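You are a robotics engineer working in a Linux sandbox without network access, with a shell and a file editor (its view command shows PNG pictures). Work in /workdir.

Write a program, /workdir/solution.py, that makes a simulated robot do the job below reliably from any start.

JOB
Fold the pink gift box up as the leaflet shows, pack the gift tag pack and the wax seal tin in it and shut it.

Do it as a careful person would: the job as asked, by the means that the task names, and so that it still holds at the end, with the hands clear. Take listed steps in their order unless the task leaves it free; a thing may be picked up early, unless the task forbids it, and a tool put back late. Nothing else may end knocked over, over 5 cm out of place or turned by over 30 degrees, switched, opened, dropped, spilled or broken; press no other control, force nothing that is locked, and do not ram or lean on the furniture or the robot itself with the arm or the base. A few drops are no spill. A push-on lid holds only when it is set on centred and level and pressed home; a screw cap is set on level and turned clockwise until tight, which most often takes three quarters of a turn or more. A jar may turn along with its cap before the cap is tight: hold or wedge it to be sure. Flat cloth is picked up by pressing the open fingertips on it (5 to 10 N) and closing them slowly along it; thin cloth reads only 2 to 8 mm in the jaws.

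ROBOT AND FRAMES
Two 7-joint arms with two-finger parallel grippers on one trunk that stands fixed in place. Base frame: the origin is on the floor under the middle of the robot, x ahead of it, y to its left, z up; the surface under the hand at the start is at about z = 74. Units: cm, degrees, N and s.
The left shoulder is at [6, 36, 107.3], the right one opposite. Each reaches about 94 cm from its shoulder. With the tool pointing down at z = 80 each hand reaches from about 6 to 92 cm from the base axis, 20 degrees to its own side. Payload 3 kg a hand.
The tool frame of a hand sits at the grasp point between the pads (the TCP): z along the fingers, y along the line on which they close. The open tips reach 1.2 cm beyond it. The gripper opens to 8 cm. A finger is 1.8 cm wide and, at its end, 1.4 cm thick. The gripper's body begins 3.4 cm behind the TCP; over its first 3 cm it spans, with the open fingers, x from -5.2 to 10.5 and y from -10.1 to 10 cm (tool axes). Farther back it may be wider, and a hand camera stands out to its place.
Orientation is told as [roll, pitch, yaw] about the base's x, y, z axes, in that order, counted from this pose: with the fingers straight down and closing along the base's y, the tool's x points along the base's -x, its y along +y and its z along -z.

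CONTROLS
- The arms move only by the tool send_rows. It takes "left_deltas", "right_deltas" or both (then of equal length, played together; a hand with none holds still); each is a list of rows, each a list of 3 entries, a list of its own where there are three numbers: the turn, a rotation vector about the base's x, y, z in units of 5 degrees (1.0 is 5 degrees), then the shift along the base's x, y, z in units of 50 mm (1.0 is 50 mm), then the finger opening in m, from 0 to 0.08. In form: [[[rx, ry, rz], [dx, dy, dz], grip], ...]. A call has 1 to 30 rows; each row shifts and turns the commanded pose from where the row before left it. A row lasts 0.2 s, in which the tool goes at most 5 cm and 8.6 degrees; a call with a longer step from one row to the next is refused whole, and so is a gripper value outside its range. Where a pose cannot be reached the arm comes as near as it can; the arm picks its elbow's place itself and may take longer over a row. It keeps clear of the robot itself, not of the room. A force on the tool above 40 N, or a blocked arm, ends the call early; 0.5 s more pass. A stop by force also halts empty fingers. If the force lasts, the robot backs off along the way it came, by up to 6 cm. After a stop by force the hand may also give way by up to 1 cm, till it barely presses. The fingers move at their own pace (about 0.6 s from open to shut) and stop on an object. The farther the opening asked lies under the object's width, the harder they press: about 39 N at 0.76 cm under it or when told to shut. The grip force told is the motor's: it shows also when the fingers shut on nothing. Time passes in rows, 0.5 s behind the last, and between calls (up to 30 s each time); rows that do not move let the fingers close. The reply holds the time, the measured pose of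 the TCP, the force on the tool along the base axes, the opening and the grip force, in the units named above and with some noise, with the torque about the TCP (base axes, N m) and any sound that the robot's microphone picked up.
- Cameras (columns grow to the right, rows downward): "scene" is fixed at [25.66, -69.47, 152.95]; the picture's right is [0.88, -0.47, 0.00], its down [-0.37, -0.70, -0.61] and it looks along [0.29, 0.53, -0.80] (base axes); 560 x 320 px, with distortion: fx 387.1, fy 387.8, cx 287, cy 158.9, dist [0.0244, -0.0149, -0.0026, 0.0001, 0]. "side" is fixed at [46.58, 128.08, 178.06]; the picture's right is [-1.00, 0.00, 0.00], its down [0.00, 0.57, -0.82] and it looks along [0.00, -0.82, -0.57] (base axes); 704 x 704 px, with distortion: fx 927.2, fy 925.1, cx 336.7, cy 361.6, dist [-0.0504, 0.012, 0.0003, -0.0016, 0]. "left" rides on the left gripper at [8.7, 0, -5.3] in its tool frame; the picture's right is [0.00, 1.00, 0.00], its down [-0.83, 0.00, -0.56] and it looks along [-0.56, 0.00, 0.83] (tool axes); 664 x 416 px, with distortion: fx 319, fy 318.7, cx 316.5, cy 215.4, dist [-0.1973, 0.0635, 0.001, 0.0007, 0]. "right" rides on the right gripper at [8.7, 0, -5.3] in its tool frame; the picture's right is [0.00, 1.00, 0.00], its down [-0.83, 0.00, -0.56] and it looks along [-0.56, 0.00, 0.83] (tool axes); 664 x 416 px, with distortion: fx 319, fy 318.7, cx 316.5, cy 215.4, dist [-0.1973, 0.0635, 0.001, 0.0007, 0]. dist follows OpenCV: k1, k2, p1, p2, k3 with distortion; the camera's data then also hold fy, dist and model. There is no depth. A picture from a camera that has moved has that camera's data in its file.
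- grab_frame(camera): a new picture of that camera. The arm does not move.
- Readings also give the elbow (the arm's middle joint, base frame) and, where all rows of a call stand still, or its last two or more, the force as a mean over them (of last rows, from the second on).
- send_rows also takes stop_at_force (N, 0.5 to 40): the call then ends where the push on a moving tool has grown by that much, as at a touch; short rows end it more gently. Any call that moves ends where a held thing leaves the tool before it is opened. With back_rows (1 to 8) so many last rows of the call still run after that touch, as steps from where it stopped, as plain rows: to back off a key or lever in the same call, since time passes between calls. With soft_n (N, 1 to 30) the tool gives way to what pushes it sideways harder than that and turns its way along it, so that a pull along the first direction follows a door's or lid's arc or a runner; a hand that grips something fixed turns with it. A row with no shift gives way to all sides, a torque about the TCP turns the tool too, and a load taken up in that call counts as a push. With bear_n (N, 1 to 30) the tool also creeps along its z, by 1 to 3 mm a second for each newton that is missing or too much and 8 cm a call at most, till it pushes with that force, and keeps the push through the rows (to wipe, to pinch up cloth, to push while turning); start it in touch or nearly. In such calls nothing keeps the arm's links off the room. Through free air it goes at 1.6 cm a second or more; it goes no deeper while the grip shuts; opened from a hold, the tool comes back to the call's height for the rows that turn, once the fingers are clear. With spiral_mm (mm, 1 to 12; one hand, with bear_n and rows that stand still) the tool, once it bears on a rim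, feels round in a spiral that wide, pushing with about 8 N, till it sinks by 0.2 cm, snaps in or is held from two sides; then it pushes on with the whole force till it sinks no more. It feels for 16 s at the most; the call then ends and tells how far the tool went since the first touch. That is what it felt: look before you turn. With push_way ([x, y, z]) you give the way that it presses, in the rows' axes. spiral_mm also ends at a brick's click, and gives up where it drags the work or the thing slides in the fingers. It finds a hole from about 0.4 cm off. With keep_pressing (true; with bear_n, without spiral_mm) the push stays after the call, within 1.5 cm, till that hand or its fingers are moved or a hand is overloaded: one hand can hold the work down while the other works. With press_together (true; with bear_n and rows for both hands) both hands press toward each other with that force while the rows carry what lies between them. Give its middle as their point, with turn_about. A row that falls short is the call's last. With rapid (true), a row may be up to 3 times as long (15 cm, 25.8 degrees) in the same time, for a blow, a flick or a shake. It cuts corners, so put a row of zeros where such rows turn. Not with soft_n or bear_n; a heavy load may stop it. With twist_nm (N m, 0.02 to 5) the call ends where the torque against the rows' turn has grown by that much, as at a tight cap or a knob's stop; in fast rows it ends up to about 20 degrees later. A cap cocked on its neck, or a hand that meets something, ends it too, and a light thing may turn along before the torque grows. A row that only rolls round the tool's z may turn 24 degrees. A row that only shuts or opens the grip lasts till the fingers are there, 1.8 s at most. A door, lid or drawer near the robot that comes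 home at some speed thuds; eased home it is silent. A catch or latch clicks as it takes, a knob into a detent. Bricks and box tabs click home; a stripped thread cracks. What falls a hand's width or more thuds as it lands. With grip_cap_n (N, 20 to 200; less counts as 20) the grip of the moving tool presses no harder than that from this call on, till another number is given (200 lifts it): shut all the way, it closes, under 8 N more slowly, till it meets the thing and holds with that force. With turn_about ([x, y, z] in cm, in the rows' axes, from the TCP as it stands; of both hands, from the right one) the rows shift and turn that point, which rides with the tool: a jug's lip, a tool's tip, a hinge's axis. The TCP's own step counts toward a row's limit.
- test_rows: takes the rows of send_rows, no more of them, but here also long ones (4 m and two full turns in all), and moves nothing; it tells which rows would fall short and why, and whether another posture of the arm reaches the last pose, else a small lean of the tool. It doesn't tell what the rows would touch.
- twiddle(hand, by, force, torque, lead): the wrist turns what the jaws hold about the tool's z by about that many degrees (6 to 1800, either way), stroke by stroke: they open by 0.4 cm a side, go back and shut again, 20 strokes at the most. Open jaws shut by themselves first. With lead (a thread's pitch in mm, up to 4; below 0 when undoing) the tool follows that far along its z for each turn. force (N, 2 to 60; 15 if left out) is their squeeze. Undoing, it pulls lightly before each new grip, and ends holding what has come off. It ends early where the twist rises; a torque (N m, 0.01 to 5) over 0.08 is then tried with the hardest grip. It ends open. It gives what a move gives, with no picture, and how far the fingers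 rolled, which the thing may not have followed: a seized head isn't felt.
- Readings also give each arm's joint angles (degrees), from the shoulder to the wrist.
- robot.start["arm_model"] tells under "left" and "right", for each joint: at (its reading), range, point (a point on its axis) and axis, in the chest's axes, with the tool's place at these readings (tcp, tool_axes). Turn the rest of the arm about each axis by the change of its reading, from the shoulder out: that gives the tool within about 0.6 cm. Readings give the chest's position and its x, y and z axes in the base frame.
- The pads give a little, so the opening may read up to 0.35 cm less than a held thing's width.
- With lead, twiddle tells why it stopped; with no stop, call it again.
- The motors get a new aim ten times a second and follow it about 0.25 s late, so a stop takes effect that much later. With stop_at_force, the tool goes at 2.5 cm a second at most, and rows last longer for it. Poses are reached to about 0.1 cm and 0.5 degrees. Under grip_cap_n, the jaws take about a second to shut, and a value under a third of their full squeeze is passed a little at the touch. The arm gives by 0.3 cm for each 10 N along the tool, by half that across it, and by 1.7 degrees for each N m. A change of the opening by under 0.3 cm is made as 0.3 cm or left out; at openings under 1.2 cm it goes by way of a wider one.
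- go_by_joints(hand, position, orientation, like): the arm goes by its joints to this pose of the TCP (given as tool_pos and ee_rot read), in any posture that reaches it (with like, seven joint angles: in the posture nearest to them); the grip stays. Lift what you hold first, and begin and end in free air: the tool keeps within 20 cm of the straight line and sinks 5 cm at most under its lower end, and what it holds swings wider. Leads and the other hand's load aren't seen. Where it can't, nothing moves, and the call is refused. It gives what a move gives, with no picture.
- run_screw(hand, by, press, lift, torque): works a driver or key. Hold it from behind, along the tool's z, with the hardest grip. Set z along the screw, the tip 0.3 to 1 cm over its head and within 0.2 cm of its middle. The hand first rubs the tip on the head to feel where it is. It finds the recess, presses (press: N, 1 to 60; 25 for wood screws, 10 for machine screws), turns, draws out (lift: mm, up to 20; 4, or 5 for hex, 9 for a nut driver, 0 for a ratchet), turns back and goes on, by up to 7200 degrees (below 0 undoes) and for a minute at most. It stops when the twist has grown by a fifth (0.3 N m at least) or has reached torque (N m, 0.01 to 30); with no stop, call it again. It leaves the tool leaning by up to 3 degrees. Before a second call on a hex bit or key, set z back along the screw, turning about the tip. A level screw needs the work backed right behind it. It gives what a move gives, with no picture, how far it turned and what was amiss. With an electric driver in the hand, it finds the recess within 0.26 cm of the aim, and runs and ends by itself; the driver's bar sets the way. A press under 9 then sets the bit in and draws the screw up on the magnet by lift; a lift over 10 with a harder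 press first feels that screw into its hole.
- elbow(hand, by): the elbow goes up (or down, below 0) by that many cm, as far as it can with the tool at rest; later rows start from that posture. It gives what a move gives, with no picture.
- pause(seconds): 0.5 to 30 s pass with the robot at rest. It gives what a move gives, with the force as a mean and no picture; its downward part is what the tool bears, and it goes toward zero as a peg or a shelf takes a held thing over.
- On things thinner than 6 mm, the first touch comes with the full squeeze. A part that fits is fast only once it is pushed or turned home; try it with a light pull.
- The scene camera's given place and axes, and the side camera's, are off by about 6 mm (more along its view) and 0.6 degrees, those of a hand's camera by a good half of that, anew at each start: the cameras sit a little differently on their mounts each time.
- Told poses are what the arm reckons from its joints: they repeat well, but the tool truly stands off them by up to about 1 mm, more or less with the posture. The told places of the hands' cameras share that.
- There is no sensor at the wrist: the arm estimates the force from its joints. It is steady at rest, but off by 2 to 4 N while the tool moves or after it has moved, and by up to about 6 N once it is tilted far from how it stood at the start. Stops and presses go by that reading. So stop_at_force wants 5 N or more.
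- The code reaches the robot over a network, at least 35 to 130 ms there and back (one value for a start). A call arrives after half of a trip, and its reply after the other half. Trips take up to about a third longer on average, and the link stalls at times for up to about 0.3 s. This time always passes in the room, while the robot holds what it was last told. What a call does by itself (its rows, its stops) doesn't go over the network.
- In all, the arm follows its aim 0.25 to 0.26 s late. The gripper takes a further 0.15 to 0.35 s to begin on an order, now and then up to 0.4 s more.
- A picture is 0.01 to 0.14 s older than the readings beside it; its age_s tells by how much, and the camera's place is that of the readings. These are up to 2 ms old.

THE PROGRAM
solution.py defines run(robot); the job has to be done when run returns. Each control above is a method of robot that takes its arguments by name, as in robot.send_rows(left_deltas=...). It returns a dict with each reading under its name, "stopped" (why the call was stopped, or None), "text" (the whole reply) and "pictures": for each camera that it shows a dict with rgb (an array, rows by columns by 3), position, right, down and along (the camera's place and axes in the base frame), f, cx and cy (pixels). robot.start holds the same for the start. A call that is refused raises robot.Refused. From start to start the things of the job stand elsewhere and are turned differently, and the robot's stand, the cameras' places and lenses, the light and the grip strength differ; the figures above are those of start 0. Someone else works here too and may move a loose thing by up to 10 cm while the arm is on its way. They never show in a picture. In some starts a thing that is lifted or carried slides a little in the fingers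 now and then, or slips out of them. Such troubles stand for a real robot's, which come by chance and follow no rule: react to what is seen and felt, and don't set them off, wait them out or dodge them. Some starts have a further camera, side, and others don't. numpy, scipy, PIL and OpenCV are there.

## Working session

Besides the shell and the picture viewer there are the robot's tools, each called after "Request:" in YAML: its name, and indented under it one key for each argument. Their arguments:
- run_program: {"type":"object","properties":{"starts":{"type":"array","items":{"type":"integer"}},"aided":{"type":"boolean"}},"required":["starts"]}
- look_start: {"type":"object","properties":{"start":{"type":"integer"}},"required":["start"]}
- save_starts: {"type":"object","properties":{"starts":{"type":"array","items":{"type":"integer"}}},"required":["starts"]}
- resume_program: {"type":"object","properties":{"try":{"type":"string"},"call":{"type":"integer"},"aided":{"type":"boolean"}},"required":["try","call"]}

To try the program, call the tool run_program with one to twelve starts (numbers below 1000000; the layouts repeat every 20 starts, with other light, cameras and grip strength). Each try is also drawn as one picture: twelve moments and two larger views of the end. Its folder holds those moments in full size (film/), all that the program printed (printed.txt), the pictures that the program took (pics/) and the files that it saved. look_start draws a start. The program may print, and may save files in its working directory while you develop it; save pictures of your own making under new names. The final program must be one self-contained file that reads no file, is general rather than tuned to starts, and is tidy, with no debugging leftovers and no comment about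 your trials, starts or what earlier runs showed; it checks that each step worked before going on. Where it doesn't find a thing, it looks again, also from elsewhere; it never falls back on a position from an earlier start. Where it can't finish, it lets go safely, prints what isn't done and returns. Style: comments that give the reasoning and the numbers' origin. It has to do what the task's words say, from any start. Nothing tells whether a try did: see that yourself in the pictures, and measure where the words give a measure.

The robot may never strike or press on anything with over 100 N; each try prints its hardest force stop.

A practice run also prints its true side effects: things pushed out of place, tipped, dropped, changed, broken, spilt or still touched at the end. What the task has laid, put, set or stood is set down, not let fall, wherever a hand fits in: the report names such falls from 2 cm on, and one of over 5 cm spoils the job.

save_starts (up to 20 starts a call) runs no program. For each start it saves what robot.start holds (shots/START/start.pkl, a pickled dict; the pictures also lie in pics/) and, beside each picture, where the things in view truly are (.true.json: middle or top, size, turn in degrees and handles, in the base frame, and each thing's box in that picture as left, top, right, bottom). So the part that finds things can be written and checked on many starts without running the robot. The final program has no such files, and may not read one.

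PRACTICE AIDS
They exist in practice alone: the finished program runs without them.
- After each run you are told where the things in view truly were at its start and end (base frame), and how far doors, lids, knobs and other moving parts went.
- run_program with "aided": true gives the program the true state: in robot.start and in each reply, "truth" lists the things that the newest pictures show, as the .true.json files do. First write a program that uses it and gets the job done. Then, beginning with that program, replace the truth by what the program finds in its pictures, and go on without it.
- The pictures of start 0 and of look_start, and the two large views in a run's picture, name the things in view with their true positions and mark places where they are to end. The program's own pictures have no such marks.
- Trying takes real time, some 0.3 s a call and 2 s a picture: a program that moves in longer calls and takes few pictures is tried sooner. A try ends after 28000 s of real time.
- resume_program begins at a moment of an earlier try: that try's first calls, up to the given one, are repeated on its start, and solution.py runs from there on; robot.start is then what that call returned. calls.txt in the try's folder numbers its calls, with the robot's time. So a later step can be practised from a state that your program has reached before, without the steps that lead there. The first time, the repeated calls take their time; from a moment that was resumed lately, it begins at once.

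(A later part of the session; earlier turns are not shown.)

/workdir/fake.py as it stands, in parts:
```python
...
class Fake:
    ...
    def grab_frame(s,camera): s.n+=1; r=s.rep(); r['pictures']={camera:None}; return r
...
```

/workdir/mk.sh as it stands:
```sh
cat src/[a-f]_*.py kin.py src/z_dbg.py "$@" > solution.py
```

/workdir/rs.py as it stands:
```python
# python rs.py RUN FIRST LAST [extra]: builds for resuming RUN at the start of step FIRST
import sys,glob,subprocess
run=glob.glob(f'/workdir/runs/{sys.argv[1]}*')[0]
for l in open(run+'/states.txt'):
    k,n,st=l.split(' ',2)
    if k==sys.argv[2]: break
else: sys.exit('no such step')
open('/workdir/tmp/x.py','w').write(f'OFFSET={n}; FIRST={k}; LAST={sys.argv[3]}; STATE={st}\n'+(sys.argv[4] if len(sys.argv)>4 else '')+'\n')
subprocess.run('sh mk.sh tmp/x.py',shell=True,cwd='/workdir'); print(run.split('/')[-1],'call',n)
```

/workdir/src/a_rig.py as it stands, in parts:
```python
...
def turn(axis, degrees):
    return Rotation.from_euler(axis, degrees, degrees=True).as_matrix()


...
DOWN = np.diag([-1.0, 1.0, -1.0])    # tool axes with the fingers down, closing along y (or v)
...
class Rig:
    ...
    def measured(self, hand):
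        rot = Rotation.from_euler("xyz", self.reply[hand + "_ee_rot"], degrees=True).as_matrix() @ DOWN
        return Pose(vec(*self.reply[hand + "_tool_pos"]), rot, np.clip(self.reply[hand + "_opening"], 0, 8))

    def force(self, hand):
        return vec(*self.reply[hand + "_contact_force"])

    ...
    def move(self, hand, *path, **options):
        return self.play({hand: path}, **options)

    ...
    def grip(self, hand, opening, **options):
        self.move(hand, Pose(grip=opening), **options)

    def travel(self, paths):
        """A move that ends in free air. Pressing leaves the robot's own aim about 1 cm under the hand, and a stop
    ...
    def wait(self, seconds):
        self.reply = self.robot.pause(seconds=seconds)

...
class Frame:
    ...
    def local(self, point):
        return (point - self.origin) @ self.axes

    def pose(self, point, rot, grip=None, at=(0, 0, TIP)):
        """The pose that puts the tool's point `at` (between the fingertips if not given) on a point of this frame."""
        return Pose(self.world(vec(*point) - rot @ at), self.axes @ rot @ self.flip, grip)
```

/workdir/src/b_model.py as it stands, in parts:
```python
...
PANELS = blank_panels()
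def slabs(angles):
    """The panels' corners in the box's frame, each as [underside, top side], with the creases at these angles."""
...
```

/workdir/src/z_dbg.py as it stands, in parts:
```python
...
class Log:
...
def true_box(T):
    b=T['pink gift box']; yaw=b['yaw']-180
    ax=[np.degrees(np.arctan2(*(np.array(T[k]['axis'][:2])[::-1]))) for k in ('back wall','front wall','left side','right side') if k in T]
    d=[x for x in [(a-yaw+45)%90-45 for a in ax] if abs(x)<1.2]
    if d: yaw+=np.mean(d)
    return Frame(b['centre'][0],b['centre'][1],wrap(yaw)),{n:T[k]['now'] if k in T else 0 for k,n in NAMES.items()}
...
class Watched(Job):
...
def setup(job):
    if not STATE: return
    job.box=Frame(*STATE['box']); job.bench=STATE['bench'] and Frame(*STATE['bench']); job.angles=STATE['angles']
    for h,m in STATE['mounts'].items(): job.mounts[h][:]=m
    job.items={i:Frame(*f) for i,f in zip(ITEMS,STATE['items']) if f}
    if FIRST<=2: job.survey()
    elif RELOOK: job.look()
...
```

```bash
cd /workdir && cat src/c_vision.py; cat jl.py; ls runs | tail -8; cat start0/pics/000_scene.json | head -50
```

```text
# -------------------------------------------------------------------------------------------------------- seeing

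# A finger of the open gripper as two blocks, pad and shank (tool frame, with 3 mm to spare).
FINGER_BLOCKS = [np.array([(x, side * y, z) for z, half, ys in levels for x in (-half, half) for y in ys])
                 for side in (1, -1) for levels in (((1.6, 1.2, (3.6, 5.8)), (-1.2, 1.4, (3.6, 6.6))),
                                                    ((-1.2, 1.4, (3.9, 6.8)), (-3.6, 2.0, (5.0, 10.0))))]
# The part of the table that the arms work on, as the cells of a map.
CELL = 0.15
GRID = np.stack(np.meshgrid(np.arange(20, 72, CELL), np.arange(-62, 54, CELL), indexing="ij"), axis=-1)

Fit = namedtuple("Fit", "box angles agreement")    # agreement: the share of the model's outline that lies on the card's


class View:
    """A hand camera's picture, freed of the lens's distortion and sorted by colour.

    Red and blue are taken as logarithms of their ratios to green, less those of the table's wood. That makes them
    independent of the light and of the camera's cast: the card then reads about (0.15, 0.32), white (-0.2, 0.25)
    and the pack's teal (-0.7, 0.25). The card's cut edges are grey, so only its faces count as pink.
    """
    BORDER = vec(70, 45)    # straightening widens the picture by so many pixels a side

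    def __init__(self, picture, tool, mount):
        self.place, self.mount = vec(*picture["position"]), mount
        self.axes = np.array([picture[way] for way in ("right", "down", "along")])
        self.focus, centre = vec(picture["f"], picture.get("fy", picture["f"])), vec(picture["cx"], picture["cy"])
        self.centre = centre + self.BORDER
        lens, straight = (np.vstack([np.c_[np.diag(self.focus), c], (0, 0, 1)]) for c in (centre, self.centre))
        size = tuple(int(n) for n in picture["rgb"].shape[1::-1] + 2 * self.BORDER)
        maps = cv2.initUndistortRectifyMap(lens, vec(*picture.get("dist", [0] * 5)), None, straight, size, cv2.CV_32FC1)
        # The blur and the offset keep the grain of dark parts from reading as colour.
        rgb = cv2.remap(cv2.GaussianBlur(picture["rgb"].astype(np.float32), (0, 0), 0.7), *maps, cv2.INTER_LINEAR) + 4
        self.seen = cv2.remap(np.ones(picture["rgb"].shape[:2], np.uint8), *maps, cv2.INTER_NEAREST) > 0
        self.seen &= ~self.cover([tool.pos + block @ tool.rot.T for block in FINGER_BLOCKS])
        self.seen = ndimage.binary_erosion(self.seen, iterations=2)

        red, blue = np.log(rgb[..., 0] / rgb[..., 1]), np.log(rgb[..., 2] / rgb[..., 1])
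        wood = self.seen & (blue < np.percentile(blue[self.seen], 30))    # nothing large is yellower
        red, blue = red - np.median(red[wood]), blue - np.median(blue[wood])
        light = rgb[..., 1] / np.median(rgb[..., 1][wood])
        self.pink = self.seen & (red + blue > 0.25) & (red > -0.04) & (light > 0.12)
        self.teal = self.seen & (red < -0.42) & (light > 0.35)
        # A sheen takes the wood half way to white.
        self.white = np.clip((blue - 0.08) / 0.1, 0, 1) * (self.seen & (light > 0.65) & ~self.pink & ~self.teal)
        self.not_wood = self.seen & (np.hypot(red, blue) > 0.2)
        self.card = closed(self.pink, 5)    # with its slits and the cut edges within its outline
        self.votes = np.where(self.card, 1, -1) * self.seen
        self.outside = cv2.GaussianBlur(distance_from(self.card), (0, 0), 1)

    def pixels(self, points):
        """`mount` is how far the camera truly sits off its told place: a shift (cm) and a small turn (radians)."""
        p = (points - self.place) @ self.axes.T - self.mount[:3]
        p = p + np.cross(self.mount[3:], p)
        return p[..., :2] / np.maximum(p[..., 2:], 1) * self.focus + self.centre

    def at(self, picture, points):
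        return ndimage.map_coordinates(picture, np.moveaxis(self.pixels(points)[..., ::-1], -1, 0), float, order=1)

    def laid_flat(self, mask, height=0.0):
        """A mask as it lies on the table's map, for things whose top is at this height."""
        return self.at(mask, np.dstack([GRID, np.full(GRID.shape[:2], TABLE + height)]))

    def cover(self, shapes):
        """The pixels that these convex shapes cover."""
        mask = np.zeros(self.seen.shape, np.uint8)
        pixels = np.int32(16 * self.pixels(np.vstack(shapes)))
        for shape in np.split(pixels, np.cumsum([len(shape) for shape in shapes])[:-1]):
            cv2.fillConvexPoly(mask, cv2.convexHull(shape), 1, cv2.LINE_8, 4)
        return mask > 0

    def faces(self, corners):
        """For each slab 0 if the camera sees its underside, else 1."""
        return [int((self.place - slab[0, 0]) @ (slab[1, 0] - slab[0, 0]) > CARD ** 2 / 2) for slab in corners]

    def box_cover(self, corners):
        return self.cover([slab[face] for slab, face in zip(corners, self.faces(corners))])


def closed(mask, radius):
    disc = cv2.getStructuringElement(cv2.MORPH_ELLIPSE, (2 * radius + 1,) * 2)
    return cv2.morphologyEx(mask.astype(np.uint8), cv2.MORPH_CLOSE, disc) > 0


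def distance_from(mask):
    """In pixels from the mask's edge; below zero inside it."""
    return np.where(mask, 0.5 - ndimage.distance_transform_edt(mask), ndimage.distance_transform_edt(~mask) - 0.5)


def overlap(views, box, corners):
    """The pink pixels that the model covers, less the others."""
    corners = [box.world(slab) for slab in corners]
    return sum(view.votes[view.box_cover(corners)].sum() for view in views)


def slide_to_fit(views, box, angles, reach):
    """Moves the model, by first steps of `reach` cm, to where it overlaps the pink best."""
    corners, start = slabs(angles), vec(box.x, box.y, box.yaw)
    steps = dict(initial_simplex=[start, *(start + reach * np.diag((1, 1, 3)))], xatol=0.2, fatol=np.inf)
    best = optimize.minimize(lambda pose: -overlap(views, Frame(*pose), corners), start, method="Nelder-Mead", options=steps)
    return Frame(*best.x[:2], wrap(best.x[2]))


def rough_fit(views, box, angles, loose):
    """The best overlap near this state, with the `loose` creases tried at all angles. Where the outline cannot
    tell, as for an ear that no longer sticks out, a toll of a pixel a degree leaves the angle as it is."""
    box, given = slide_to_fit(views, box, angles, 3), angles
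    for name in [*loose] * min(len(loose), 2):
        angles = max(({**angles, name: angle} for angle in (given[name], *range(-25, 106, 5))),
                     key=lambda bent: overlap(views, box, slabs(bent)) - abs(bent[name] - given[name]))
    return slide_to_fit(views, box, angles, 0.7), angles


def fine_fit(views, box, angles, loose=(), mounts=()):
    """Lays the model's outline on the card's to within a pixel, and fits these cameras' mounts along with it."""
    names = list(PANELS)[1:]
    start = np.r_[box.x, box.y, box.yaw, [angles[name] for name in names], np.zeros(6 * len(mounts))]
    # How far each may plausibly be off. A panel that lies flat stays flat; the mounts' figures are the robot's own.
    spread = np.r_[3, 3, 10, [10 if name in loose else 2.5 if angles[name] > 12 else 0.1 for name in names],
                   np.tile([0.4] * 3 + [0.005] * 3, len(mounts))]

    def model(change):
        values = start + spread * change
        for mount, fitted in zip(mounts, values[3 + len(names):].reshape(-1, 6)):
            mount[:] = fitted
        box, bent = Frame(*values[:2], wrap(values[2])), {**angles, **dict(zip(names, values[3:]))}
        return box, bent, [box.world(slab) for slab in slabs(bent)]

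    def outline(view, corners):
        faces, inner = view.faces(corners), ndimage.binary_erosion(closed(view.box_cover(corners), 7), iterations=2)
        return view, faces, view.at(ndimage.binary_erosion(view.seen, iterations=4) & ~inner, edge_points(corners, faces)) > 0.5

    def gaps(change, outlines):
        corners = model(change)[2]
        return np.concatenate([view.at(view.outside, edge_points(corners, faces)[used]) for view, faces, used in outlines])

    def misfit(change, outlines, stray):
        """Neighbouring points share their errors, so each counts for a third; gaps over `stray` pixels count less."""
        gap = gaps(change, outlines)
        return np.r_[np.sign(gap) * stray * np.sqrt(np.log1p((gap / stray) ** 2)) / 3, change]

    change = np.zeros(len(start))
    for stray in (8, 3, 1.2):
        outlines = [outline(view, model(change)[2]) for view in views]
        change = optimize.least_squares(misfit, change, args=(outlines, stray), xtol=1e-3, ftol=1e-3, max_nfev=25).x
    agrees = np.abs(gaps(change, outlines)) < 2.5
    return Fit(*model(change)[:2], agrees.sum() / max(len(agrees), 60))


def fit_box(views, box, angles, expected):
    """Fits the model after a step that should have left some creases at the `expected` angles. It may have done
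    so fully, by half or not at all; the fit starts from each, and a later one has to agree clearly better."""
    best = None
    for share in (1, 0.5, 0) if expected else (1,):
        bent = {**angles, **{name: angles[name] + share * (angle - angles[name]) for name, angle in expected.items()}}
        fit = fine_fit(views, *rough_fit(views, box, bent, expected), expected)
        if best is None or fit.agreement > best.agreement + 0.02:
            best = fit
    return best


def seek_box(views, angles):
    """Seeks the box in every direction about each view's largest pink patch. None if there is no such patch."""
    tries = []
    for view in views:
        patches = ndimage.label(view.laid_flat(view.card) > 0.5)[0]
        sizes = np.bincount(patches.ravel(), minlength=2)[1:] * CELL ** 2
        if sizes.max() > 80:
            middle = GRID[patches == 1 + sizes.argmax()].mean(axis=0)
            tries += [slide_to_fit(views, Frame(*middle, yaw), angles, 5) for yaw in range(0, 360, 45)]
    return max(tries, key=lambda box: overlap(views, box, slabs(angles)), default=None)


def top_pattern(item, yaw):
    """Weights for the colours on and round an item's top; a perfect match sums to 1. The tin has a white label in
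    a red rim, which reads as pink. The pack is white with a teal band 2.8 cm wide across its middle."""
    def share(zone):
        return zone / zone.sum()

    x, y = np.meshgrid(*[np.arange(-40, 41) * CELL] * 2, indexing="ij")
    if item.length == item.width:
        inside = item.width / 2 - np.hypot(x, y)
        return {"white": 0.7 * (share(inside > 0.5) - share(abs(inside + 0.2) < 0.3)), "pink": 0.3 * share(abs(inside - 0.2) < 0.15)}
    along, across = abs(x * cos(yaw) + y * sin(yaw)), abs(y * cos(yaw) - x * sin(yaw))
    inside = np.minimum(item.length / 2 - along, item.width / 2 - across)
    return {"white": 0.5 * (share((inside > 0) & (along > 1.4)) - share(abs(inside + 0.4) < 0.3)),
            "teal": 0.5 * share((inside > 0) & (along < 1.4))}


def find_item(item, views):
    """Matches an item's top against the pictures. None if it is not seen."""
    best, found = 0.55, None
    for view in views:
        maps = {colour: np.float32(view.laid_flat(getattr(view, colour), ITEM_HEIGHT + CARD / 2)) for colour in top_pattern(item, 0)}
        for yaw in range(0, 180, 4) if item.length > item.width else [0]:
            score = sum(cv2.filter2D(maps[colour], -1, weights) for colour, weights in top_pattern(item, yaw).items())
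            if score.max() > best:
                best, found = score.max(), Frame(*GRID.reshape(-1, 2)[score.argmax()], yaw)
    find_item.score = best
    return found


class Room:
    """The free part of the table: whatever is neither wood nor the box is in the way."""
    EDGE = 34     # nearer than this lies the table's own edge, which the card may overhang ...
    PLINTH = 17   # ... up to the robot's plinth

    def __init__(self, views, box, angles):
        corners = [box.world(slab) for slab in slabs(angles)]
        others = [view.not_wood & ~ndimage.binary_dilation(view.box_cover(corners), iterations=7) for view in views]
        taken = np.any([view.laid_flat(mask, 1) > 0.5 for view, mask in zip(views, others)], axis=0)
        self.taken = ndimage.binary_opening(taken, iterations=3) & (GRID[..., 0] > self.EDGE)
        self.clear = distance_from(self.taken) * CELL

    def clearance(self, points):
        cells = np.moveaxis((points - GRID[0, 0]) / CELL, -1, 0)
        return np.minimum(ndimage.map_coordinates(self.clear, cells, order=0, mode="nearest"), points[..., 0] - self.PLINTH)

    def free_spot(self, near, radius):
        free = GRID[(self.clear > radius) & (GRID[..., 0] > self.EDGE + 4)]
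        return min(free[::7], key=lambda spot: np.linalg.norm(spot - near), default=near)

    def slide(self, box, angles, goal):
        """Frames along which the box gets to the goal: the cheapest way over a lattice of places and turns, with a
        toll for coming within 2.5 cm of anything. The blank is 47 cm long, and may have to swing round between things."""
        yaws, xs, ys = goal.yaw + np.arange(-270, 271, 5), goal.x + np.arange(-6, 19, 1.5), goal.y + np.arange(-42, 10, 1.5)
        lattice = np.stack(np.meshgrid(xs, ys, yaws, indexing="ij"), axis=-1)
        rim = edge_points(slabs(angles), [1] * len(PANELS))[::3]
        room = np.stack([self.clearance(lattice[:, :, 0, None, :2] + (rim @ turn("z", yaw).T)[:, :2]).min(axis=-1)
                         for yaw in yaws], axis=-1)
        toll, steps = 3 * np.clip(2.5 - room, 0, None) ** 2, np.indices((3, 3, 3)) - 1
        cost = np.where(np.abs(lattice - (goal.x, goal.y, goal.yaw)).max(axis=-1) < 0.1, 0, 1e9)
        while True:
            cheaper = np.minimum(cost, toll + ndimage.grey_erosion(cost, structure=-np.linalg.norm(steps, axis=0), mode="nearest"))
            if np.array_equal(cheaper, cost):
                break
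            cost = cheaper
        # The box's turn can be undone either way round.
        starts = [(np.abs(xs - box.x).argmin(), np.abs(ys - box.y).argmin(), k)
                  for k in np.flatnonzero(np.abs(wrap(yaws - box.yaw)) <= 2.5)]
        way_there = [min(starts, key=cost.__getitem__)]
        while cost[way_there[-1]] > 0:
            around = np.clip(steps.reshape(3, -1).T + way_there[-1], 0, np.subtract(cost.shape, 1))
            way_there.append(min(map(tuple, around), key=cost.__getitem__))
        return [Frame(*lattice[node]) for node in way_there[1:-1]] + [goal]


import sys,glob,re
run=glob.glob(f'/workdir/runs/{sys.argv[1]}*')[0]; a,b=int(sys.argv[2]),int(sys.argv[3]); mode=sys.argv[4] if len(sys.argv)>4 else 'p'
for l in open(run+'/joints.txt'):
    n=int(l.split()[0])
    if not a<=n<=b: continue
    L=[eval(x) for x in re.findall(r'\[[^\]]*\]',l)[:6]]; g=re.search(r'\((-?[\d.]+), \(',l).group(1); op=re.search(r'op (\S+) (\S+)(.*)',l).groups()
    f=lambda v,k=1:' '.join(f'{x:.{k}f}' for x in v)
    if mode=='j': print(n,f(L[0],0),'|',f(L[1],0),'gap',g)
    elif mode=='l': print(n,f(L[2],2),'F',f(L[4],0),op[0],'gap',g,op[2][:28])
    elif mode=='r': print(n,f(L[3],2),'F',f(L[5],0),op[1],'gap',g,op[2][:28])
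    else: print(n,'L',f(L[2],2),'F',f(L[4],0),op[0],'| R',f(L[3],2),'F',f(L[5],0),op[1],'gap',g,op[2][:28])
057_start0
058_start0
059_start0
060_start0
061_start0
062_start0
063_start17
063_start6
{"position": [25.66, -69.47, 152.95], "right": [0.8823, -0.4708, 0.0], "down": [-0.3745, -0.7019, -0.6058], "along": [0.2852, 0.5345, -0.7956], "f": 387.1, "cx": 287.0, "cy": 158.9, "fy": 387.8, "dist": [0.0244, -0.0149, -0.0026, 0.0001, 0], "model": "radial", "age_s": 0.032}
```

View /workdir/start0/pics/000_side.png

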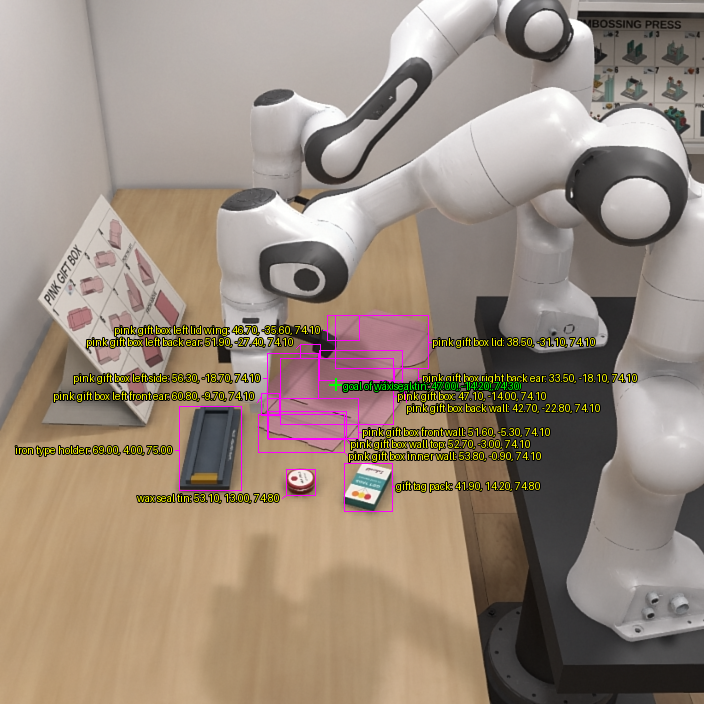

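```bash
cd /workdir && cat runs/063_start17/states.txt | cut -c1-120; python jl.py 063_start17 165 230 l | cut -c1-90; cat runs/063_start17/printed.txt | tail -30
```

```text
0 0 {'box': None, 'bench': None, 'angles': {'floor': 0.0, 'front wall': 0.0, 'wall top': 0.0, 'inner wall': 0.0, 'back w
1 43 {'box': [41.408, -11.617, 31.274], 'bench': None, 'angles': {'floor': 0.0, 'front wall': -0.0, 'wall top': -0.0, 'i
2 82 {'box': [42.597, -11.264, 30.908], 'bench': None, 'angles': {'floor': 0.0, 'front wall': -0.0, 'wall top': -0.0, 'i
3 94 {'box': [42.207, 3.009, 0.026], 'bench': [42.25, 3.0, 0.0], 'angles': {'floor': 0.0, 'front wall': -0.0, 'wall top'
4 111 {'box': [42.118, 2.913, -0.638], 'bench': [42.25, 3.0, 0.0], 'angles': {'floor': 0.0, 'front wall': -0.0, 'wall to
5 138 {'box': [42.081, 2.864, -0.586], 'bench': [42.25, 3.0, 0.0], 'angles': {'floor': 0.0, 'front wall': -0.0, 'wall to
6 155 {'box': [42.08, 2.807, -0.655], 'bench': [42.25, 3.0, 0.0], 'angles': {'floor': 0.0, 'front wall': 46.7, 'wall top
7 165 {'box': [42.012, 2.519, -0.675], 'bench': [42.25, 3.0, 0.0], 'angles': {'floor': 0.0, 'front wall': 16.5, 'wall to
166 43.55 22.82 84.24 F -0 -2 0 4.17 gap 11.5  
167 43.55 22.79 84.24 F -0 -2 0 4.17 gap 10.5  
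168 43.55 22.79 84.25 F -0 -2 -2 4.17 gap 12.0  
169 43.53 22.79 84.26 F -0 -2 -2 4.17 gap 11.9  
170 43.33 9.66 79.71 F -2 -0 2 4.17 gap 1.8  
171 43.41 9.31 79.14 F -1 -1 2 3.86 gap 1.5  
172 43.36 9.23 78.40 F -1 -2 1 3.88 gap 1.1  
173 43.42 9.14 77.59 F -2 -2 2 3.09 gap 0.6  
174 43.44 9.46 77.30 F -2 -0 6 2.23 gap 0.6  
175 43.42 9.74 77.25 F 0 -1 1 1.62 gap 0.6  
176 43.42 9.95 77.16 F 1 -3 4 1.0 gap 0.4  
177 43.43 9.97 77.11 F -3 1 17 0.92 gap 0.4  
178 43.39 9.83 77.18 F 0 -4 1 1.62 gap 0.3  
179 42.79 9.67 76.43 F -2 -2 2 1.63 gap -0.0  
180 42.78 9.93 76.43 F -2 5 2 1.0 gap 0.2  
181 42.79 9.98 76.42 F -2 6 0 0.88 gap 0.2  
182 42.79 9.98 76.42 F -1 -1 0 0.87 gap 0.3  stopped in row 1 (left hand
183 42.80 9.98 76.41 F -4 7 19 0.87 gap 0.2  
184 42.80 9.97 76.41 F -6 10 32 0.87 gap 0.2  
185 42.88 9.91 76.42 F -2 -2 2 0.87 gap 0.2  stopped in row 1 (left hand
186 42.87 9.88 76.44 F -2 -4 0 3.49 gap 0.1  
187 42.84 10.03 87.11 F -1 -3 -0 3.47 gap 1.9  
188 42.84 10.01 87.12 F -1 -2 -0 3.47 gap 0.3  
189 42.09 11.60 93.30 F -2 -0 -0 8.01 gap 32.1  
191 42.65 24.00 84.22 F -0 -2 1 4.2 gap 11.6  
192 42.66 24.02 84.22 F -1 -1 -0 4.2 gap 11.7  
193 42.67 24.03 84.21 F -1 0 -1 4.2 gap 10.7  
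194 42.67 24.03 84.22 F -1 -0 -1 4.2 gap 12.1  
195 42.64 24.02 84.23 F -1 -0 -2 4.2 gap 12.1  
196 42.87 13.16 78.71 F -1 -1 -1 6.49 gap 4.5  
197 43.00 10.17 79.37 F -2 2 -2 4.23 gap 2.6  
198 42.97 10.51 79.10 F -2 -3 1 3.98 gap 1.4  
199 43.00 10.39 78.39 F -3 -4 2 3.71 gap 1.1  
200 43.04 10.43 77.53 F -0 -2 2 3.13 gap 0.6  
201 43.00 10.61 77.06 F -1 -3 0 2.14 gap 0.4  
202 42.98 10.97 77.04 F -1 0 0 1.31 gap 0.7  
203 42.95 11.04 77.04 F 0 -9 0 0.95 gap 0.3  
204 42.95 11.06 77.00 F -4 -6 14 0.9 gap 0.3  
205 42.92 10.96 77.03 F -1 -5 1 1.62 gap 0.3  
206 42.34 10.97 76.41 F -2 -2 0 1.62 gap 0.1  
207 42.32 11.03 76.38 F -2 1 2 0.94 gap 0.2  
208 42.32 11.05 76.37 F -2 3 1 0.87 gap 0.3  
209 42.32 11.05 76.37 F -1 -1 -0 0.87 gap 0.2  stopped in row 1 (left hand
210 42.33 11.04 76.36 F -9 11 23 0.87 gap 0.1  
211 42.34 11.03 76.35 F -12 13 35 0.87 gap 0.2  
212 42.32 10.99 76.40 F -3 -3 0 2.99 gap 0.2  
213 41.76 12.52 93.21 F -1 -1 -0 8.01 gap 32.2  
214 41.77 12.47 93.30 F -2 -0 -1 8.01 gap 31.9  
216 43.11 24.54 84.19 F -1 -2 -1 4.2 gap 11.6  
217 43.11 24.54 84.21 F -2 -3 -2 4.2 gap 10.6  
218 43.08 24.55 84.22 F -2 -1 -2 4.2 gap 12.1  
219 43.06 24.54 84.24 F -2 -1 -2 4.2 gap 12.0  
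220 43.24 13.63 78.68 F -2 -0 0 6.49 gap 4.6  
221 43.27 10.66 79.43 F -1 1 1 4.23 gap 2.4  
222 43.22 11.04 79.02 F -2 0 0 3.96 gap 1.4  
223 43.26 10.99 78.32 F 0 -2 2 3.67 gap 1.0  
224 43.28 10.96 77.53 F -1 -1 -0 3.09 gap 0.7  
225 43.28 11.22 77.21 F 0 1 5 2.16 gap 0.5  
226 43.28 11.61 77.10 F 0 0 -1 1.28 gap 0.7  stopped in row 2 (left hand
227 43.28 11.59 77.11 F -1 5 1 1.29 gap 0.7  
228 43.28 11.65 77.06 F -2 -4 1 0.95 gap 0.4  
229 43.30 11.63 77.03 F -7 0 15 0.9 gap 0.3  
230 43.31 11.58 77.06 F -2 -4 3 1.62 gap 0.3  
   17 pack 36.3 17.0 20 s0.84 err -0.2 -0.2
   26 pack 41.9 40.9 0 s0.85 err -0.2 -0.0
   29 tin 45.6 16.6 0 s0.91 err -0.1 -0.1
   38 tin 53.9 38.6 0 s0.91 err -0.0 -0.1
[43|76]S 41.4 -11.6 31.3 q1.00 err -0.09 0.03 -0.2 
== 1 first_side
[62|116]S 42.5 -11.3 30.4 q1.00 err -0.05 -0.06 -0.2 s-=-0/0 fe-=-1/-0 be-=0/0
[82|157]S 42.6 -11.3 30.9 q0.97 err 0.02 0.03 0.0 s-=86/86 fe-=-28/-0 be-=-28/-28
== 2 turn_to_work
[94|181]S 42.2 3.0 0.0 q0.94 err 0.01 0.01 0.0 
== 3 second_side
[111|215] 42.1 2.9 -0.6 q1.00 err 0.02 0.01 -0.1 s+=82/84 fe+=-15/-15 be+=-13/0
== 4 front_ears
[138|262] 42.1 2.9 -0.6 q1.00 err -0.02 -0.04 -0.0 fe+=90/90 fe-=106/89
== 5 front_wall
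[155|294] 42.1 2.8 -0.7 q0.99 err -0.02 -0.09 -0.1 FW=47/47 WT=5/7 IW=4/1
== 6 inner_wall
[165|317] 42.0 2.5 -0.7 q0.99 err 0.01 -0.08 -0.1 FW=16/19 WT=14/8 IW=52/54
== 7 lock_front
locking the inner wall: stopped in row 1 (left hand): the force on the tool passed its limit at 42 N (the readings are from after the stop)
[190|357] 42.0 3.4 1.6 q0.95 err 0.02 -0.07 -0.1 FW=52/52 WT=43/32 IW=58/71
[215|395] 42.2 4.1 0.8 q1.00 err 0.03 -0.15 0.3 FW=51/52 WT=42/32 IW=58/72
locking the inner wall: stopped in row 1 (left hand): the force on the tool passed its limit at 44 N (the readings are from after the stop)
[243|437] 42.1 4.6 2.8 q0.97 err 0.01 -0.13 -0.1 FW=52/52 WT=43/33 IW=59/72
[268|474] 41.5 5.5 -2.0 q1.00 err 0.04 -0.17 -0.2 FW=51/52 WT=41/33 IW=58/72
locking the inner wall: stopped in row 1 (left hand): the force on the tool passed its limit at 44 N (the readings are from after the stop)
[297|516] 41.6 6.4 -0.1 q0.95 err 0.05 -0.15 -0.1 FW=51/52 WT=44/34 IW=59/72
locking the inner wall: stopped in row 1 (left hand): the force on the tool passed its limit at 45 N (the readings are from after the stop)
[325|558] 41.5 7.1 1.6 q0.95 err 0.07 -0.10 -0.1 FW=51/52 WT=41/34 IW=60/72
GAVE UP locking the inner wall
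```

```bash
cd /workdir && ls runs/063_start17 runs/063_start17/film runs/063_start17/pics | head -80; cat vt.py
```

```text
runs/063_start17:
calls.txt
film
film.png
joints.txt
pics
printed.txt
solution.py
states.txt
v005.pkl
v006.pkl
v009.pkl
v011.pkl
v013.pkl
v017.pkl
v026.pkl
v029.pkl
v038.pkl
v042.pkl
v043.pkl
v061.pkl
v062.pkl
v081.pkl
v082.pkl
v093.pkl
v094.pkl
v111.pkl
v138.pkl
v155.pkl
v165.pkl
v190.pkl
v215.pkl
v243.pkl
v268.pkl
v297.pkl
v325.pkl

runs/063_start17/film:
00_0s.png
01_24s.png
02_50s.png
03_82s.png
04_106s.png
05_137s.png
06_176s.png
07_222s.png
08_276s.png
09_367s.png
10_453s.png
11_558s.png

runs/063_start17/pics:
000_left.json
000_left.png
000_right.json
000_right.png
000_scene.json
000_scene.png
000_side.json
000_side.png
006_left.json
006_left.png
007_right.json
007_right.png
011_left.json
011_left.png
014_left.json
014_left.png
016_left.json
016_left.png
022_left.json
022_left.png
034_left.json
034_left.png
038_left.json
038_left.png
049_left.json
049_left.png
054_left.json
054_left.png
import sys,pickle,glob,time
FAKE=False
exec(''.join(open(f).read() for f in sorted(glob.glob('/workdir/src/[a-f]_*.py')))+open('/workdir/kin.py').read()+open('/workdir/src/z_dbg.py').read())
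def tool_of(p):
    A=np.array([p[k] for k in ('right','down','along')]); C=np.array([[0,1,0],[-.829,0,-.559],[-.559,0,.829]])
    rot=A.T@C; return Pose(np.array(p['position'])-rot@vec(8.7,0,-5.3),rot,8)
def load(f,mount):
    p,c,T=pickle.load(open(f,'rb'))[:3]; v=View(p,tool_of(p),mount); v.cam=c; v.pic=p; return v,T
def draw(v,box,angles):
    p=v.pic; lens=np.array([[p['f'],0,p['cx']],[0,p['fy'],p['cy']],[0,0,1]]); st=lens.copy(); st[:2,2]=v.centre
    m=cv2.initUndistortRectifyMap(lens,np.array(p['dist']),None,st,v.seen.shape[::-1],cv2.CV_32FC1); im=cv2.remap(np.ascontiguousarray(p['rgb'][:,:,::-1]),*m,1)
    im[~v.seen]//=2
    im[v.pink&~ndimage.binary_erosion(v.pink)]=(0,255,0)
    if box:
        c=[box.world(s) for s in slabs(angles)]
        for s,f in zip(c,v.faces(c)): cv2.polylines(im,[np.int32(16*v.pixels(s[f]))],True,(255,0,0),1,cv2.LINE_AA,4)
    return im
def sheet(ims,cols=3,sc=1,name='/workdir/tmp/m.png'):
    ims=[cv2.resize(i,None,fx=sc,fy=sc,interpolation=cv2.INTER_AREA) for i in ims]
    while len(ims)%cols: ims.append(ims[0]*0)
    cv2.imwrite(name,np.vstack([np.hstack(ims[k:k+cols]) for k in range(0,len(ims),cols)]))
def rep(tag,box,ang,q,T,names):
    tb,ta=true_box(T); e=tb.local(box.origin)
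    print(tag,f'du {e[0]:.2f} dv {e[1]:.2f} dyaw {wrap(box.yaw-tb.yaw):.1f} q {q:.2f}',' '.join(f'{short(n)}={ang[n]:.0f}/{ta[n]:.0f}' for n in ta if n in names or abs(ang[n]-ta[n])>6))
```

```bash
cd /workdir && grep -n "" runs/063_start6/printed.txt | sed -n 18,40p | cut -c1-150; python jl.py 063_start6 158 235 l | cut -c1-70 | awk '$4<77.3'; grep -n "bear_n\|grasp_force" runs/063_start6/calls.txt | head -5; sed -n 160,170p runs/063_start6/calls.txt | cut -c1-300
```

```text
18:[120|212] 45.7 3.0 -0.1 q0.96 err 0.03 0.16 0.0 fe+=101/89 fe-=91/90
19:== 5 front_wall
20:[137|244] 45.8 2.9 -0.2 q0.96 err -0.01 0.07 -0.2 FW=47/47 WT=3/4 IW=3/1
21:== 6 inner_wall
22:[147|264] 45.7 2.6 -0.4 q0.95 err -0.01 -0.06 0.0 FW=16/19 WT=8/5 IW=56/57
23:== 7 lock_front
24:[174|306] 45.1 4.1 -4.6 q0.99 err 0.04 0.05 0.0 FW=51/52 WT=41/35 IW=63/72
25:[201|346] 44.8 5.1 -9.3 q0.99 err 0.05 0.07 -0.1 FW=52/52 WT=43/36 IW=59/72
26:   225 heard: click, click
27:[230|385] 44.7 5.1 -8.9 q0.97 err 0.02 0.10 -0.1 FW=89/89 WT=79/79 IW=100/100
28:== 8 back_ears
29:[249|421] 44.8 5.1 -8.9 q1.00 err 0.04 0.10 -0.2 be+=70/89 be-=75/92
30:== 9 move_along
31:[258|435] 47.0 18.9 0.4 q1.00 err 0.02 0.10 -0.2 
32:== 10 lid_flaps
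33:[299|518] 47.0 18.9 0.6 q0.97 err -0.03 0.10 0.0 w+=91/92 w-=92/92 FL=73/68
34:== 11 back_wall
35:   306 right handcan: row 12 (row 12: the arm is stretched; short by 0.6 cm and 1.0 degrees)
36:[313|549] 47.1 18.4 1.0 q0.99 err 0.01 0.08 -0.1 BW=38/0 LID=-2/2
37:== 12 pack_both
38:   316 pack 41.7 40.9 0 s0.84 err -0.3 0.1
39:packing the gift tag pack: a finger met something on its way down to the gift tag pack
40:[322|563] 47.1 18.4 1.1 q0.99 err 0.03 0.08 -0.0 
158 46.99 9.90 77.28 F -0 1 7 1.63 gap 0.5  
159 46.98 10.11 77.20 F 1 -1 5 0.99 gap 0.4  
160 46.98 10.13 77.13 F -2 2 18 0.92 gap 0.4  
161 46.97 10.03 77.19 F 0 -3 2 1.65 gap 0.3  
162 46.33 9.83 76.45 F 3 -1 1 1.65 gap 0.0  
163 46.30 10.13 76.42 F 1 6 2 0.99 gap 0.3  
164 46.30 10.15 76.42 F 1 8 3 0.95 gap 0.2  
165 46.36 10.17 76.12 F -0 7 11 0.97 gap 0.3  
166 46.40 10.16 75.95 F -3 9 19 0.95 gap 0.3  
167 46.41 10.15 75.94 F -5 10 23 0.95 gap 0.3  
168 46.43 10.14 75.90 F -6 12 29 0.97 gap 0.2  
169 46.43 10.11 75.85 F -6 13 31 0.99 gap 0.2  
170 46.45 10.10 75.81 F -8 13 34 1.03 gap 0.2  
171 46.45 10.16 75.96 F 2 0 4 3.06 gap 0.3  
184 46.95 11.11 77.11 F 1 1 1 1.96 gap 0.5  stopped in row 2 (left han
185 46.96 11.11 77.11 F 3 3 3 1.96 gap 0.6  
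186 46.87 11.39 77.12 F 1 1 1 1.41 gap 0.5  stopped in row 2 (left han
187 46.92 11.47 77.08 F 0 -1 -1 1.03 gap 0.5  stopped in row 1 (left h
188 46.92 11.47 77.09 F -2 3 -3 1.06 gap 0.6  
189 46.90 11.49 77.09 F 2 -3 -0 0.99 gap 0.4  
190 46.90 11.49 77.07 F -3 0 13 0.92 gap 0.3  
191 46.88 11.40 77.11 F -2 -1 1 1.65 gap 0.3  
192 46.24 11.34 76.46 F 2 -2 1 1.65 gap -0.1  
193 46.25 11.56 76.46 F 2 3 1 0.88 gap 0.2  
194 46.25 11.56 76.46 F 1 3 1 0.88 gap 0.2  
195 46.25 11.56 76.46 F 2 0 0 0.88 gap 0.1  stopped in row 1 (left han
196 46.26 11.56 76.45 F -5 8 23 0.88 gap 0.1  
197 46.26 11.56 76.45 F -8 10 34 0.88 gap 0.1  
198 46.25 11.51 76.49 F 0 -1 2 2.99 gap 0.1  
211 47.12 11.80 77.10 F -1 -1 4 2.11 gap 0.5  
212 47.14 12.12 77.05 F 1 0 1 1.25 gap 0.5  stopped in row 2 (left han
213 47.13 12.13 77.06 F 1 -0 -2 1.23 gap 0.5  
214 47.11 12.19 77.04 F 2 -8 3 0.95 gap 0.2  
215 47.11 12.20 77.02 F -0 -4 14 0.9 gap 0.2  
216 47.10 12.16 77.04 F 1 -1 0 1.65 gap 0.2  
217 46.47 12.25 76.41 F 1 3 4 1.63 gap -0.1  
218 46.52 12.29 76.40 F 3 1 2 0.88 gap 0.0  
219 46.52 12.29 76.40 F 3 2 2 0.88 gap -0.0  
220 46.53 12.29 76.39 F -4 7 20 0.88 gap -0.0  
221 46.60 12.26 75.93 F 0 8 17 0.97 gap -0.1  
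222 46.62 12.26 75.90 F -1 7 20 0.97 gap -0.2  
223 46.65 12.25 75.83 F -2 8 23 0.97 gap -0.2  
224 46.66 12.24 75.78 F -3 8 26 0.99 gap -0.1  
225 46.67 12.24 75.71 F -5 10 29 1.01 gap -0.2  
226 46.63 12.25 75.76 F 0 1 1 2.95 gap -0.1  
160 289.1 s send_rows
161 291.0 s send_rows
162 292.2 s send_rows
163 293.6 s send_rows
164 294.7 s pause
165 295.9 s send_rows
166 296.6 s send_rows
167 297.4 s send_rows
168 298.1 s send_rows
169 298.9 s send_rows
170 299.6 s send_rows
```

```bash
cd /workdir && mkdir -p tmp && cat > tmp/ex.py <<'EOF'
def probe(rig,tag='',cam='side'):
    R=rig.robot; R.grab_frame(camera=cam); b,a=true_box(R.T); c=slabs({**dict.fromkeys(PANELS,0.0),**a}); k=list(PANELS).index(('tab',1))
    tab=c[k][:,2:].mean(axis=(0,1)); p=b.local(rig.measured(FRONT).pos); f=rig.force(FRONT)@b.axes
    print(f"{R.n} {tag:10s} box {b.x:.2f} {b.y:.2f} {b.yaw:.1f} FW{a['front wall']:.1f} WT{a['wall top']:.1f} IW{a['inner wall']:.1f} fe{a['front ear',1]:.0f},{a['front ear',-1]:.0f} tab {tab[1]:.2f} {tab[2]:.2f} | v{p[1]:.2f} h{p[2]:.2f} F {f[1]:.0f} {f[2]:.0f} op {rig.reply['left_opening']} g{rig.reply['left_grasp_force']:.0f}")
EOF
cat > tmp/e1.py <<'EOF'
def run(robot):
    job=Watched(Log(robot)); setup(job); rig=job.rig; box=job.box
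    rig.told[FRONT]=rig.told[FRONT]._replace(grip=0.5)
    probe(rig,'start')
    rig.grip(FRONT,1.6); probe(rig,'open')
    tilted = turn("y", 17) @ DOWN
    rig.move(FRONT, box.pose((0.2, 7.45, 1.2), tilted)); probe(rig,'tilt')
    for h in (0.8,0.5,0.3,0.1,-0.1):
        rig.move(FRONT, box.pose((0.2, 7.45, h), tilted)); probe(rig,f'h{h}')
    for g in (1.25,0.95,0.6):
        rig.grip(FRONT,g); rig.wait(0.5); probe(rig,f'g{g}')
    rig.grip(FRONT,1.6); probe(rig,'open')
    for h in (-0.25,-0.4,-0.55):
        rig.move(FRONT, box.pose((0.2, 7.45, h), tilted)); probe(rig,f'h{h}')
        if rig.force(FRONT)[2]>30: break
    for g in (1.25,0.95,0.6):
        rig.grip(FRONT,g); rig.wait(0.5); probe(rig,f'g{g}')
    rig.grip(FRONT,3); probe(rig,'open')
EOF
python rs.py 063_start17 7 7 "$(cat tmp/ex.py tmp/e1.py; echo OFFSET=177)"; sed -n 175,179p runs/063_start17/calls.txt
```

```text
063_start17 call 165
175 337.4 s send_rows
176 338.9 s send_rows
177 340.4 s send_rows
178 342.8 s send_rows
179 344.1 s send_rows
```

Request:
resume_program:
  try: "063_start17"
  call: 177
  aided: true

```text
start 17: the program crashed; ended at 349 s after 14 calls; force stops 2, the hardest at 40 N; side effects: gift box is still touched; gift box front is still touched; gift box inner is still touched; gift box roll is still touched; picture: runs/064_start17/film.png
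truly, at the start (base frame, cm): pink gift box middle [41.5, -11.6, 74.1], turned -149.0 degrees; gift tag pack middle [36.5, 17.2, 74.8], turned -69.0 degrees; pink gift box inside top [41.5, -11.8, 74.3], turned -149.0 degrees; wax seal tin middle [45.7, 16.7, 74.8], turned -92.0 degrees; pink gift box back wall middle [46.6, -20.0, 74.1], turned to -0.0 degrees (shut 90.0, open 0.0); pink gift box lid middle [51.4, -28.0, 74.1], turned to 0.0 degrees (shut 90.0, open 0.0); pink gift box left lid wing middle [59.5, -23.4, 74.1], turned to 0.0 degrees (shut 90.0, open 0.0); pink gift box left back ear middle [55.3, -14.6, 74.1], turned to 0.0 degrees (shut 90.0, open 0.0); pink gift box right lid wing middle [43.5, -33.0, 74.1], turned to 0.0 degrees (shut 90.0, open 0.0); pink gift box right back ear middle [37.7, -25.3, 74.1], turned to 0.0 degrees (shut 90.0, open 0.0); pink gift box lid flap middle [56.0, -35.5, 74.1], turned to 0.0 degrees (shut 90.0, open 0.0); pink gift box left side middle [50.3, -6.3, 74.1], turned to 0.0 degrees (shut 90.0, open 0.0); pink gift box right side middle [32.6, -17.0, 74.1], turned to 0.0 degrees (shut 90.0, open 0.0); roller handle middle [64.0, -41.1, 76.5], turned -90.0 degrees; pink gift box front wall middle [36.4, -3.2, 74.1], turned to -0.0 degrees (shut 90.0, open 0.0); pink gift box left front ear middle [45.0, 2.3, 74.1], turned to -0.0 degrees (shut 90.0, open 0.0)
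truly, at the end (base frame, cm): pink gift box middle [42.1, 2.7, 74.1], turned 179.0 degrees; gift tag pack middle [42.1, 40.9, 74.8], turned -89.0 degrees; pink gift box inside top [42.1, 2.5, 74.3], turned 179.0 degrees; wax seal tin middle [53.9, 38.7, 74.8], turned -92.0 degrees; pink gift box front wall middle [42.2, 10.4, 76.3], turned to 89.0 degrees (shut 90.0, open 0.0); pink gift box inner wall middle [42.2, 9.4, 76.6], turned to 102.9 degrees (shut 90.0, open 0.0); pink gift box wall top middle [42.2, 10.1, 78.6], turned to 67.1 degrees (shut 90.0, open 0.0); pink gift box left front ear middle [47.7, 10.0, 76.4], turned to 89.5 degrees (shut 90.0, open 0.0); pink gift box back wall middle [42.0, -7.1, 74.1], turned to 0.0 degrees (shut 90.0, open 0.0); pink gift box right front ear middle [36.7, 10.1, 76.4], turned to 89.5 degrees (shut 90.0, open 0.0); pink gift box right side middle [33.9, 2.8, 76.3], turned to 87.9 degrees (shut 90.0, open 0.0); pink gift box right back ear middle [32.7, -6.7, 76.2], turned to -26.1 degrees (shut 90.0, open 0.0); pink gift box left side middle [50.3, 2.6, 76.3], turned to 87.7 degrees (shut 90.0, open 0.0); pink gift box left back ear middle [50.7, -7.1, 76.3], turned to -10.4 degrees (shut 90.0, open 0.0); pink gift box lid middle [41.9, -16.4, 74.2], turned to 0.0 degrees (shut 90.0, open 0.0); pink gift box right lid wing middle [32.6, -16.6, 74.2], turned to 0.0 degrees (shut 90.0, open 0.0)
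truly, parts that move: pink gift box back wall turns from 90 (shut) to 0 (open) degrees: -0 at the start, -0.7 to 0.3 on the way, 0 at the end; pink gift box lid turns from 90 (shut) to 0 (open) degrees: 0 at the start, -0.2 to 0.1 on the way, 0 at the end; pink gift box left lid wing turns from 90 (shut) to 0 (open) degrees: 0 at the start, 0 to 0 on the way, 0 at the end; pink gift box left back ear turns from 90 (shut) to 0 (open) degrees: 0 at the start, -36.9 to 0.2 on the way, -10.4 at the end; pink gift box right lid wing turns from 90 (shut) to 0 (open) degrees: 0 at the start, 0 to 0 on the way, 0 at the end; pink gift box right back ear turns from 90 (shut) to 0 (open) degrees: 0 at the start, -60.1 to 0.2 on the way, -26.1 at the end; pink gift box lid flap turns from 90 (shut) to 0 (open) degrees: 0 at the start, 0 to 0 on the way, 0 at the end; pink gift box left side turns from 90 (shut) to 0 (open) degrees: 0 at the start, 0 to 148.9 on the way, 87.7 at the end
178 start      box 42.00 2.70 -0.6 FW90.6 WT56.9 IW121.1 fe90,90 tab 6.99 0.37 | v7.26 h3.12 F 1 17 op 0.92 g22
180 open       box 42.00 2.70 -0.6 FW89.9 WT48.9 IW118.4 fe90,90 tab 6.22 0.56 | v7.14 h3.18 F -5 -1 op 1.62 g2
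182 tilt       box 42.00 2.70 -0.6 FW90.5 WT51.0 IW120.4 fe90,90 tab 6.52 0.47 | v7.19 h2.09 F -0 7 op 1.62 g1
184 h0.8       box 42.00 2.70 -0.6 FW90.2 WT61.6 IW109.9 fe90,90 tab 6.46 0.38 | v7.13 h1.99 F -2 16 op 1.6 g0
186 h0.5       box 42.00 2.70 -0.6 FW90.0 WT71.3 IW100.0 fe90,90 tab 6.41 0.29 | v7.07 h1.87 F -2 22 op 1.6 g0
188 h0.3       box 42.00 2.70 -0.6 FW90.0 WT71.3 IW100.0 fe90,90 tab 6.41 0.29 | v7.06 h1.86 F -0 28 op 1.6 g0
190 h0.1       box 42.00 2.70 -0.6 FW90.0 WT71.5 IW99.8 fe90,90 tab 6.41 0.29 | v7.06 h1.84 F -0 33 op 1.6 g0
Traceback (most recent call last):
  File "solution.py", line 1332, in run
    rig.move(FRONT, box.pose((0.2, 7.45, h), tilted)); probe(rig,f'h{h}')
    ~~~~~~~~^^^^^^^^^^^^^^^^^^^^^^^^^^^^^^^^^^^^^^^^^
  File "solution.py", line 116, in move
    return self.play({hand: path}, **options)
           ~~~~~~~~~^^^^^^^^^^^^^^^^^^^^^^^^^
  File "solution.py", line 112, in play
    raise Hitch(why.split(";")[0])
<run_path>.Hitch: stopped in row 1 (left hand): the force on the tool passed its limit at 40 N (the readings are from after the stop)
```

```bash
cd /workdir && cat > tmp/e1.py <<'EOF'
def run(robot):
    job=Watched(Log(robot)); setup(job); rig=job.rig; box=job.box
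    rig.told[FRONT]=rig.told[FRONT]._replace(grip=0.5)
    v0=box.local(rig.measured(FRONT).pos)[1]; print(v0)
    rig.grip(FRONT,1.6)
    tilted = turn("y", 17) @ DOWN
    rig.travel({FRONT:[box.pose((0.2, v0+OFF, 2.0), tilted)]}); probe(rig,'tilt')
    rig.move(FRONT, box.pose((0.2, v0+OFF, 1.2), tilted)); probe(rig,'tilt')
    rig.grip(FRONT,OP); rig.wait(0.5); probe(rig,'grip')
    try:
        for h in np.arange(0.8,-1,-0.15):
            rig.move(FRONT, box.pose((0.2, v0+OFF, h), tilted)); probe(rig,f'h{h:.2f}')
            if rig.force(FRONT)[2]>32 or rig.clicks>1: break
        if rig.clicks<2: rig.wait(4); probe(rig,'wait')
    except Hitch as e: print(e)
    rig.grip(FRONT,3); probe(rig,'open')
EOF
python rs.py 063_start17 7 7 "$(cat tmp/ex.py tmp/e1.py; echo 'OFFSET=177; OFF=0.2; OP=1.05')"
```

```text
063_start17 call 165
```

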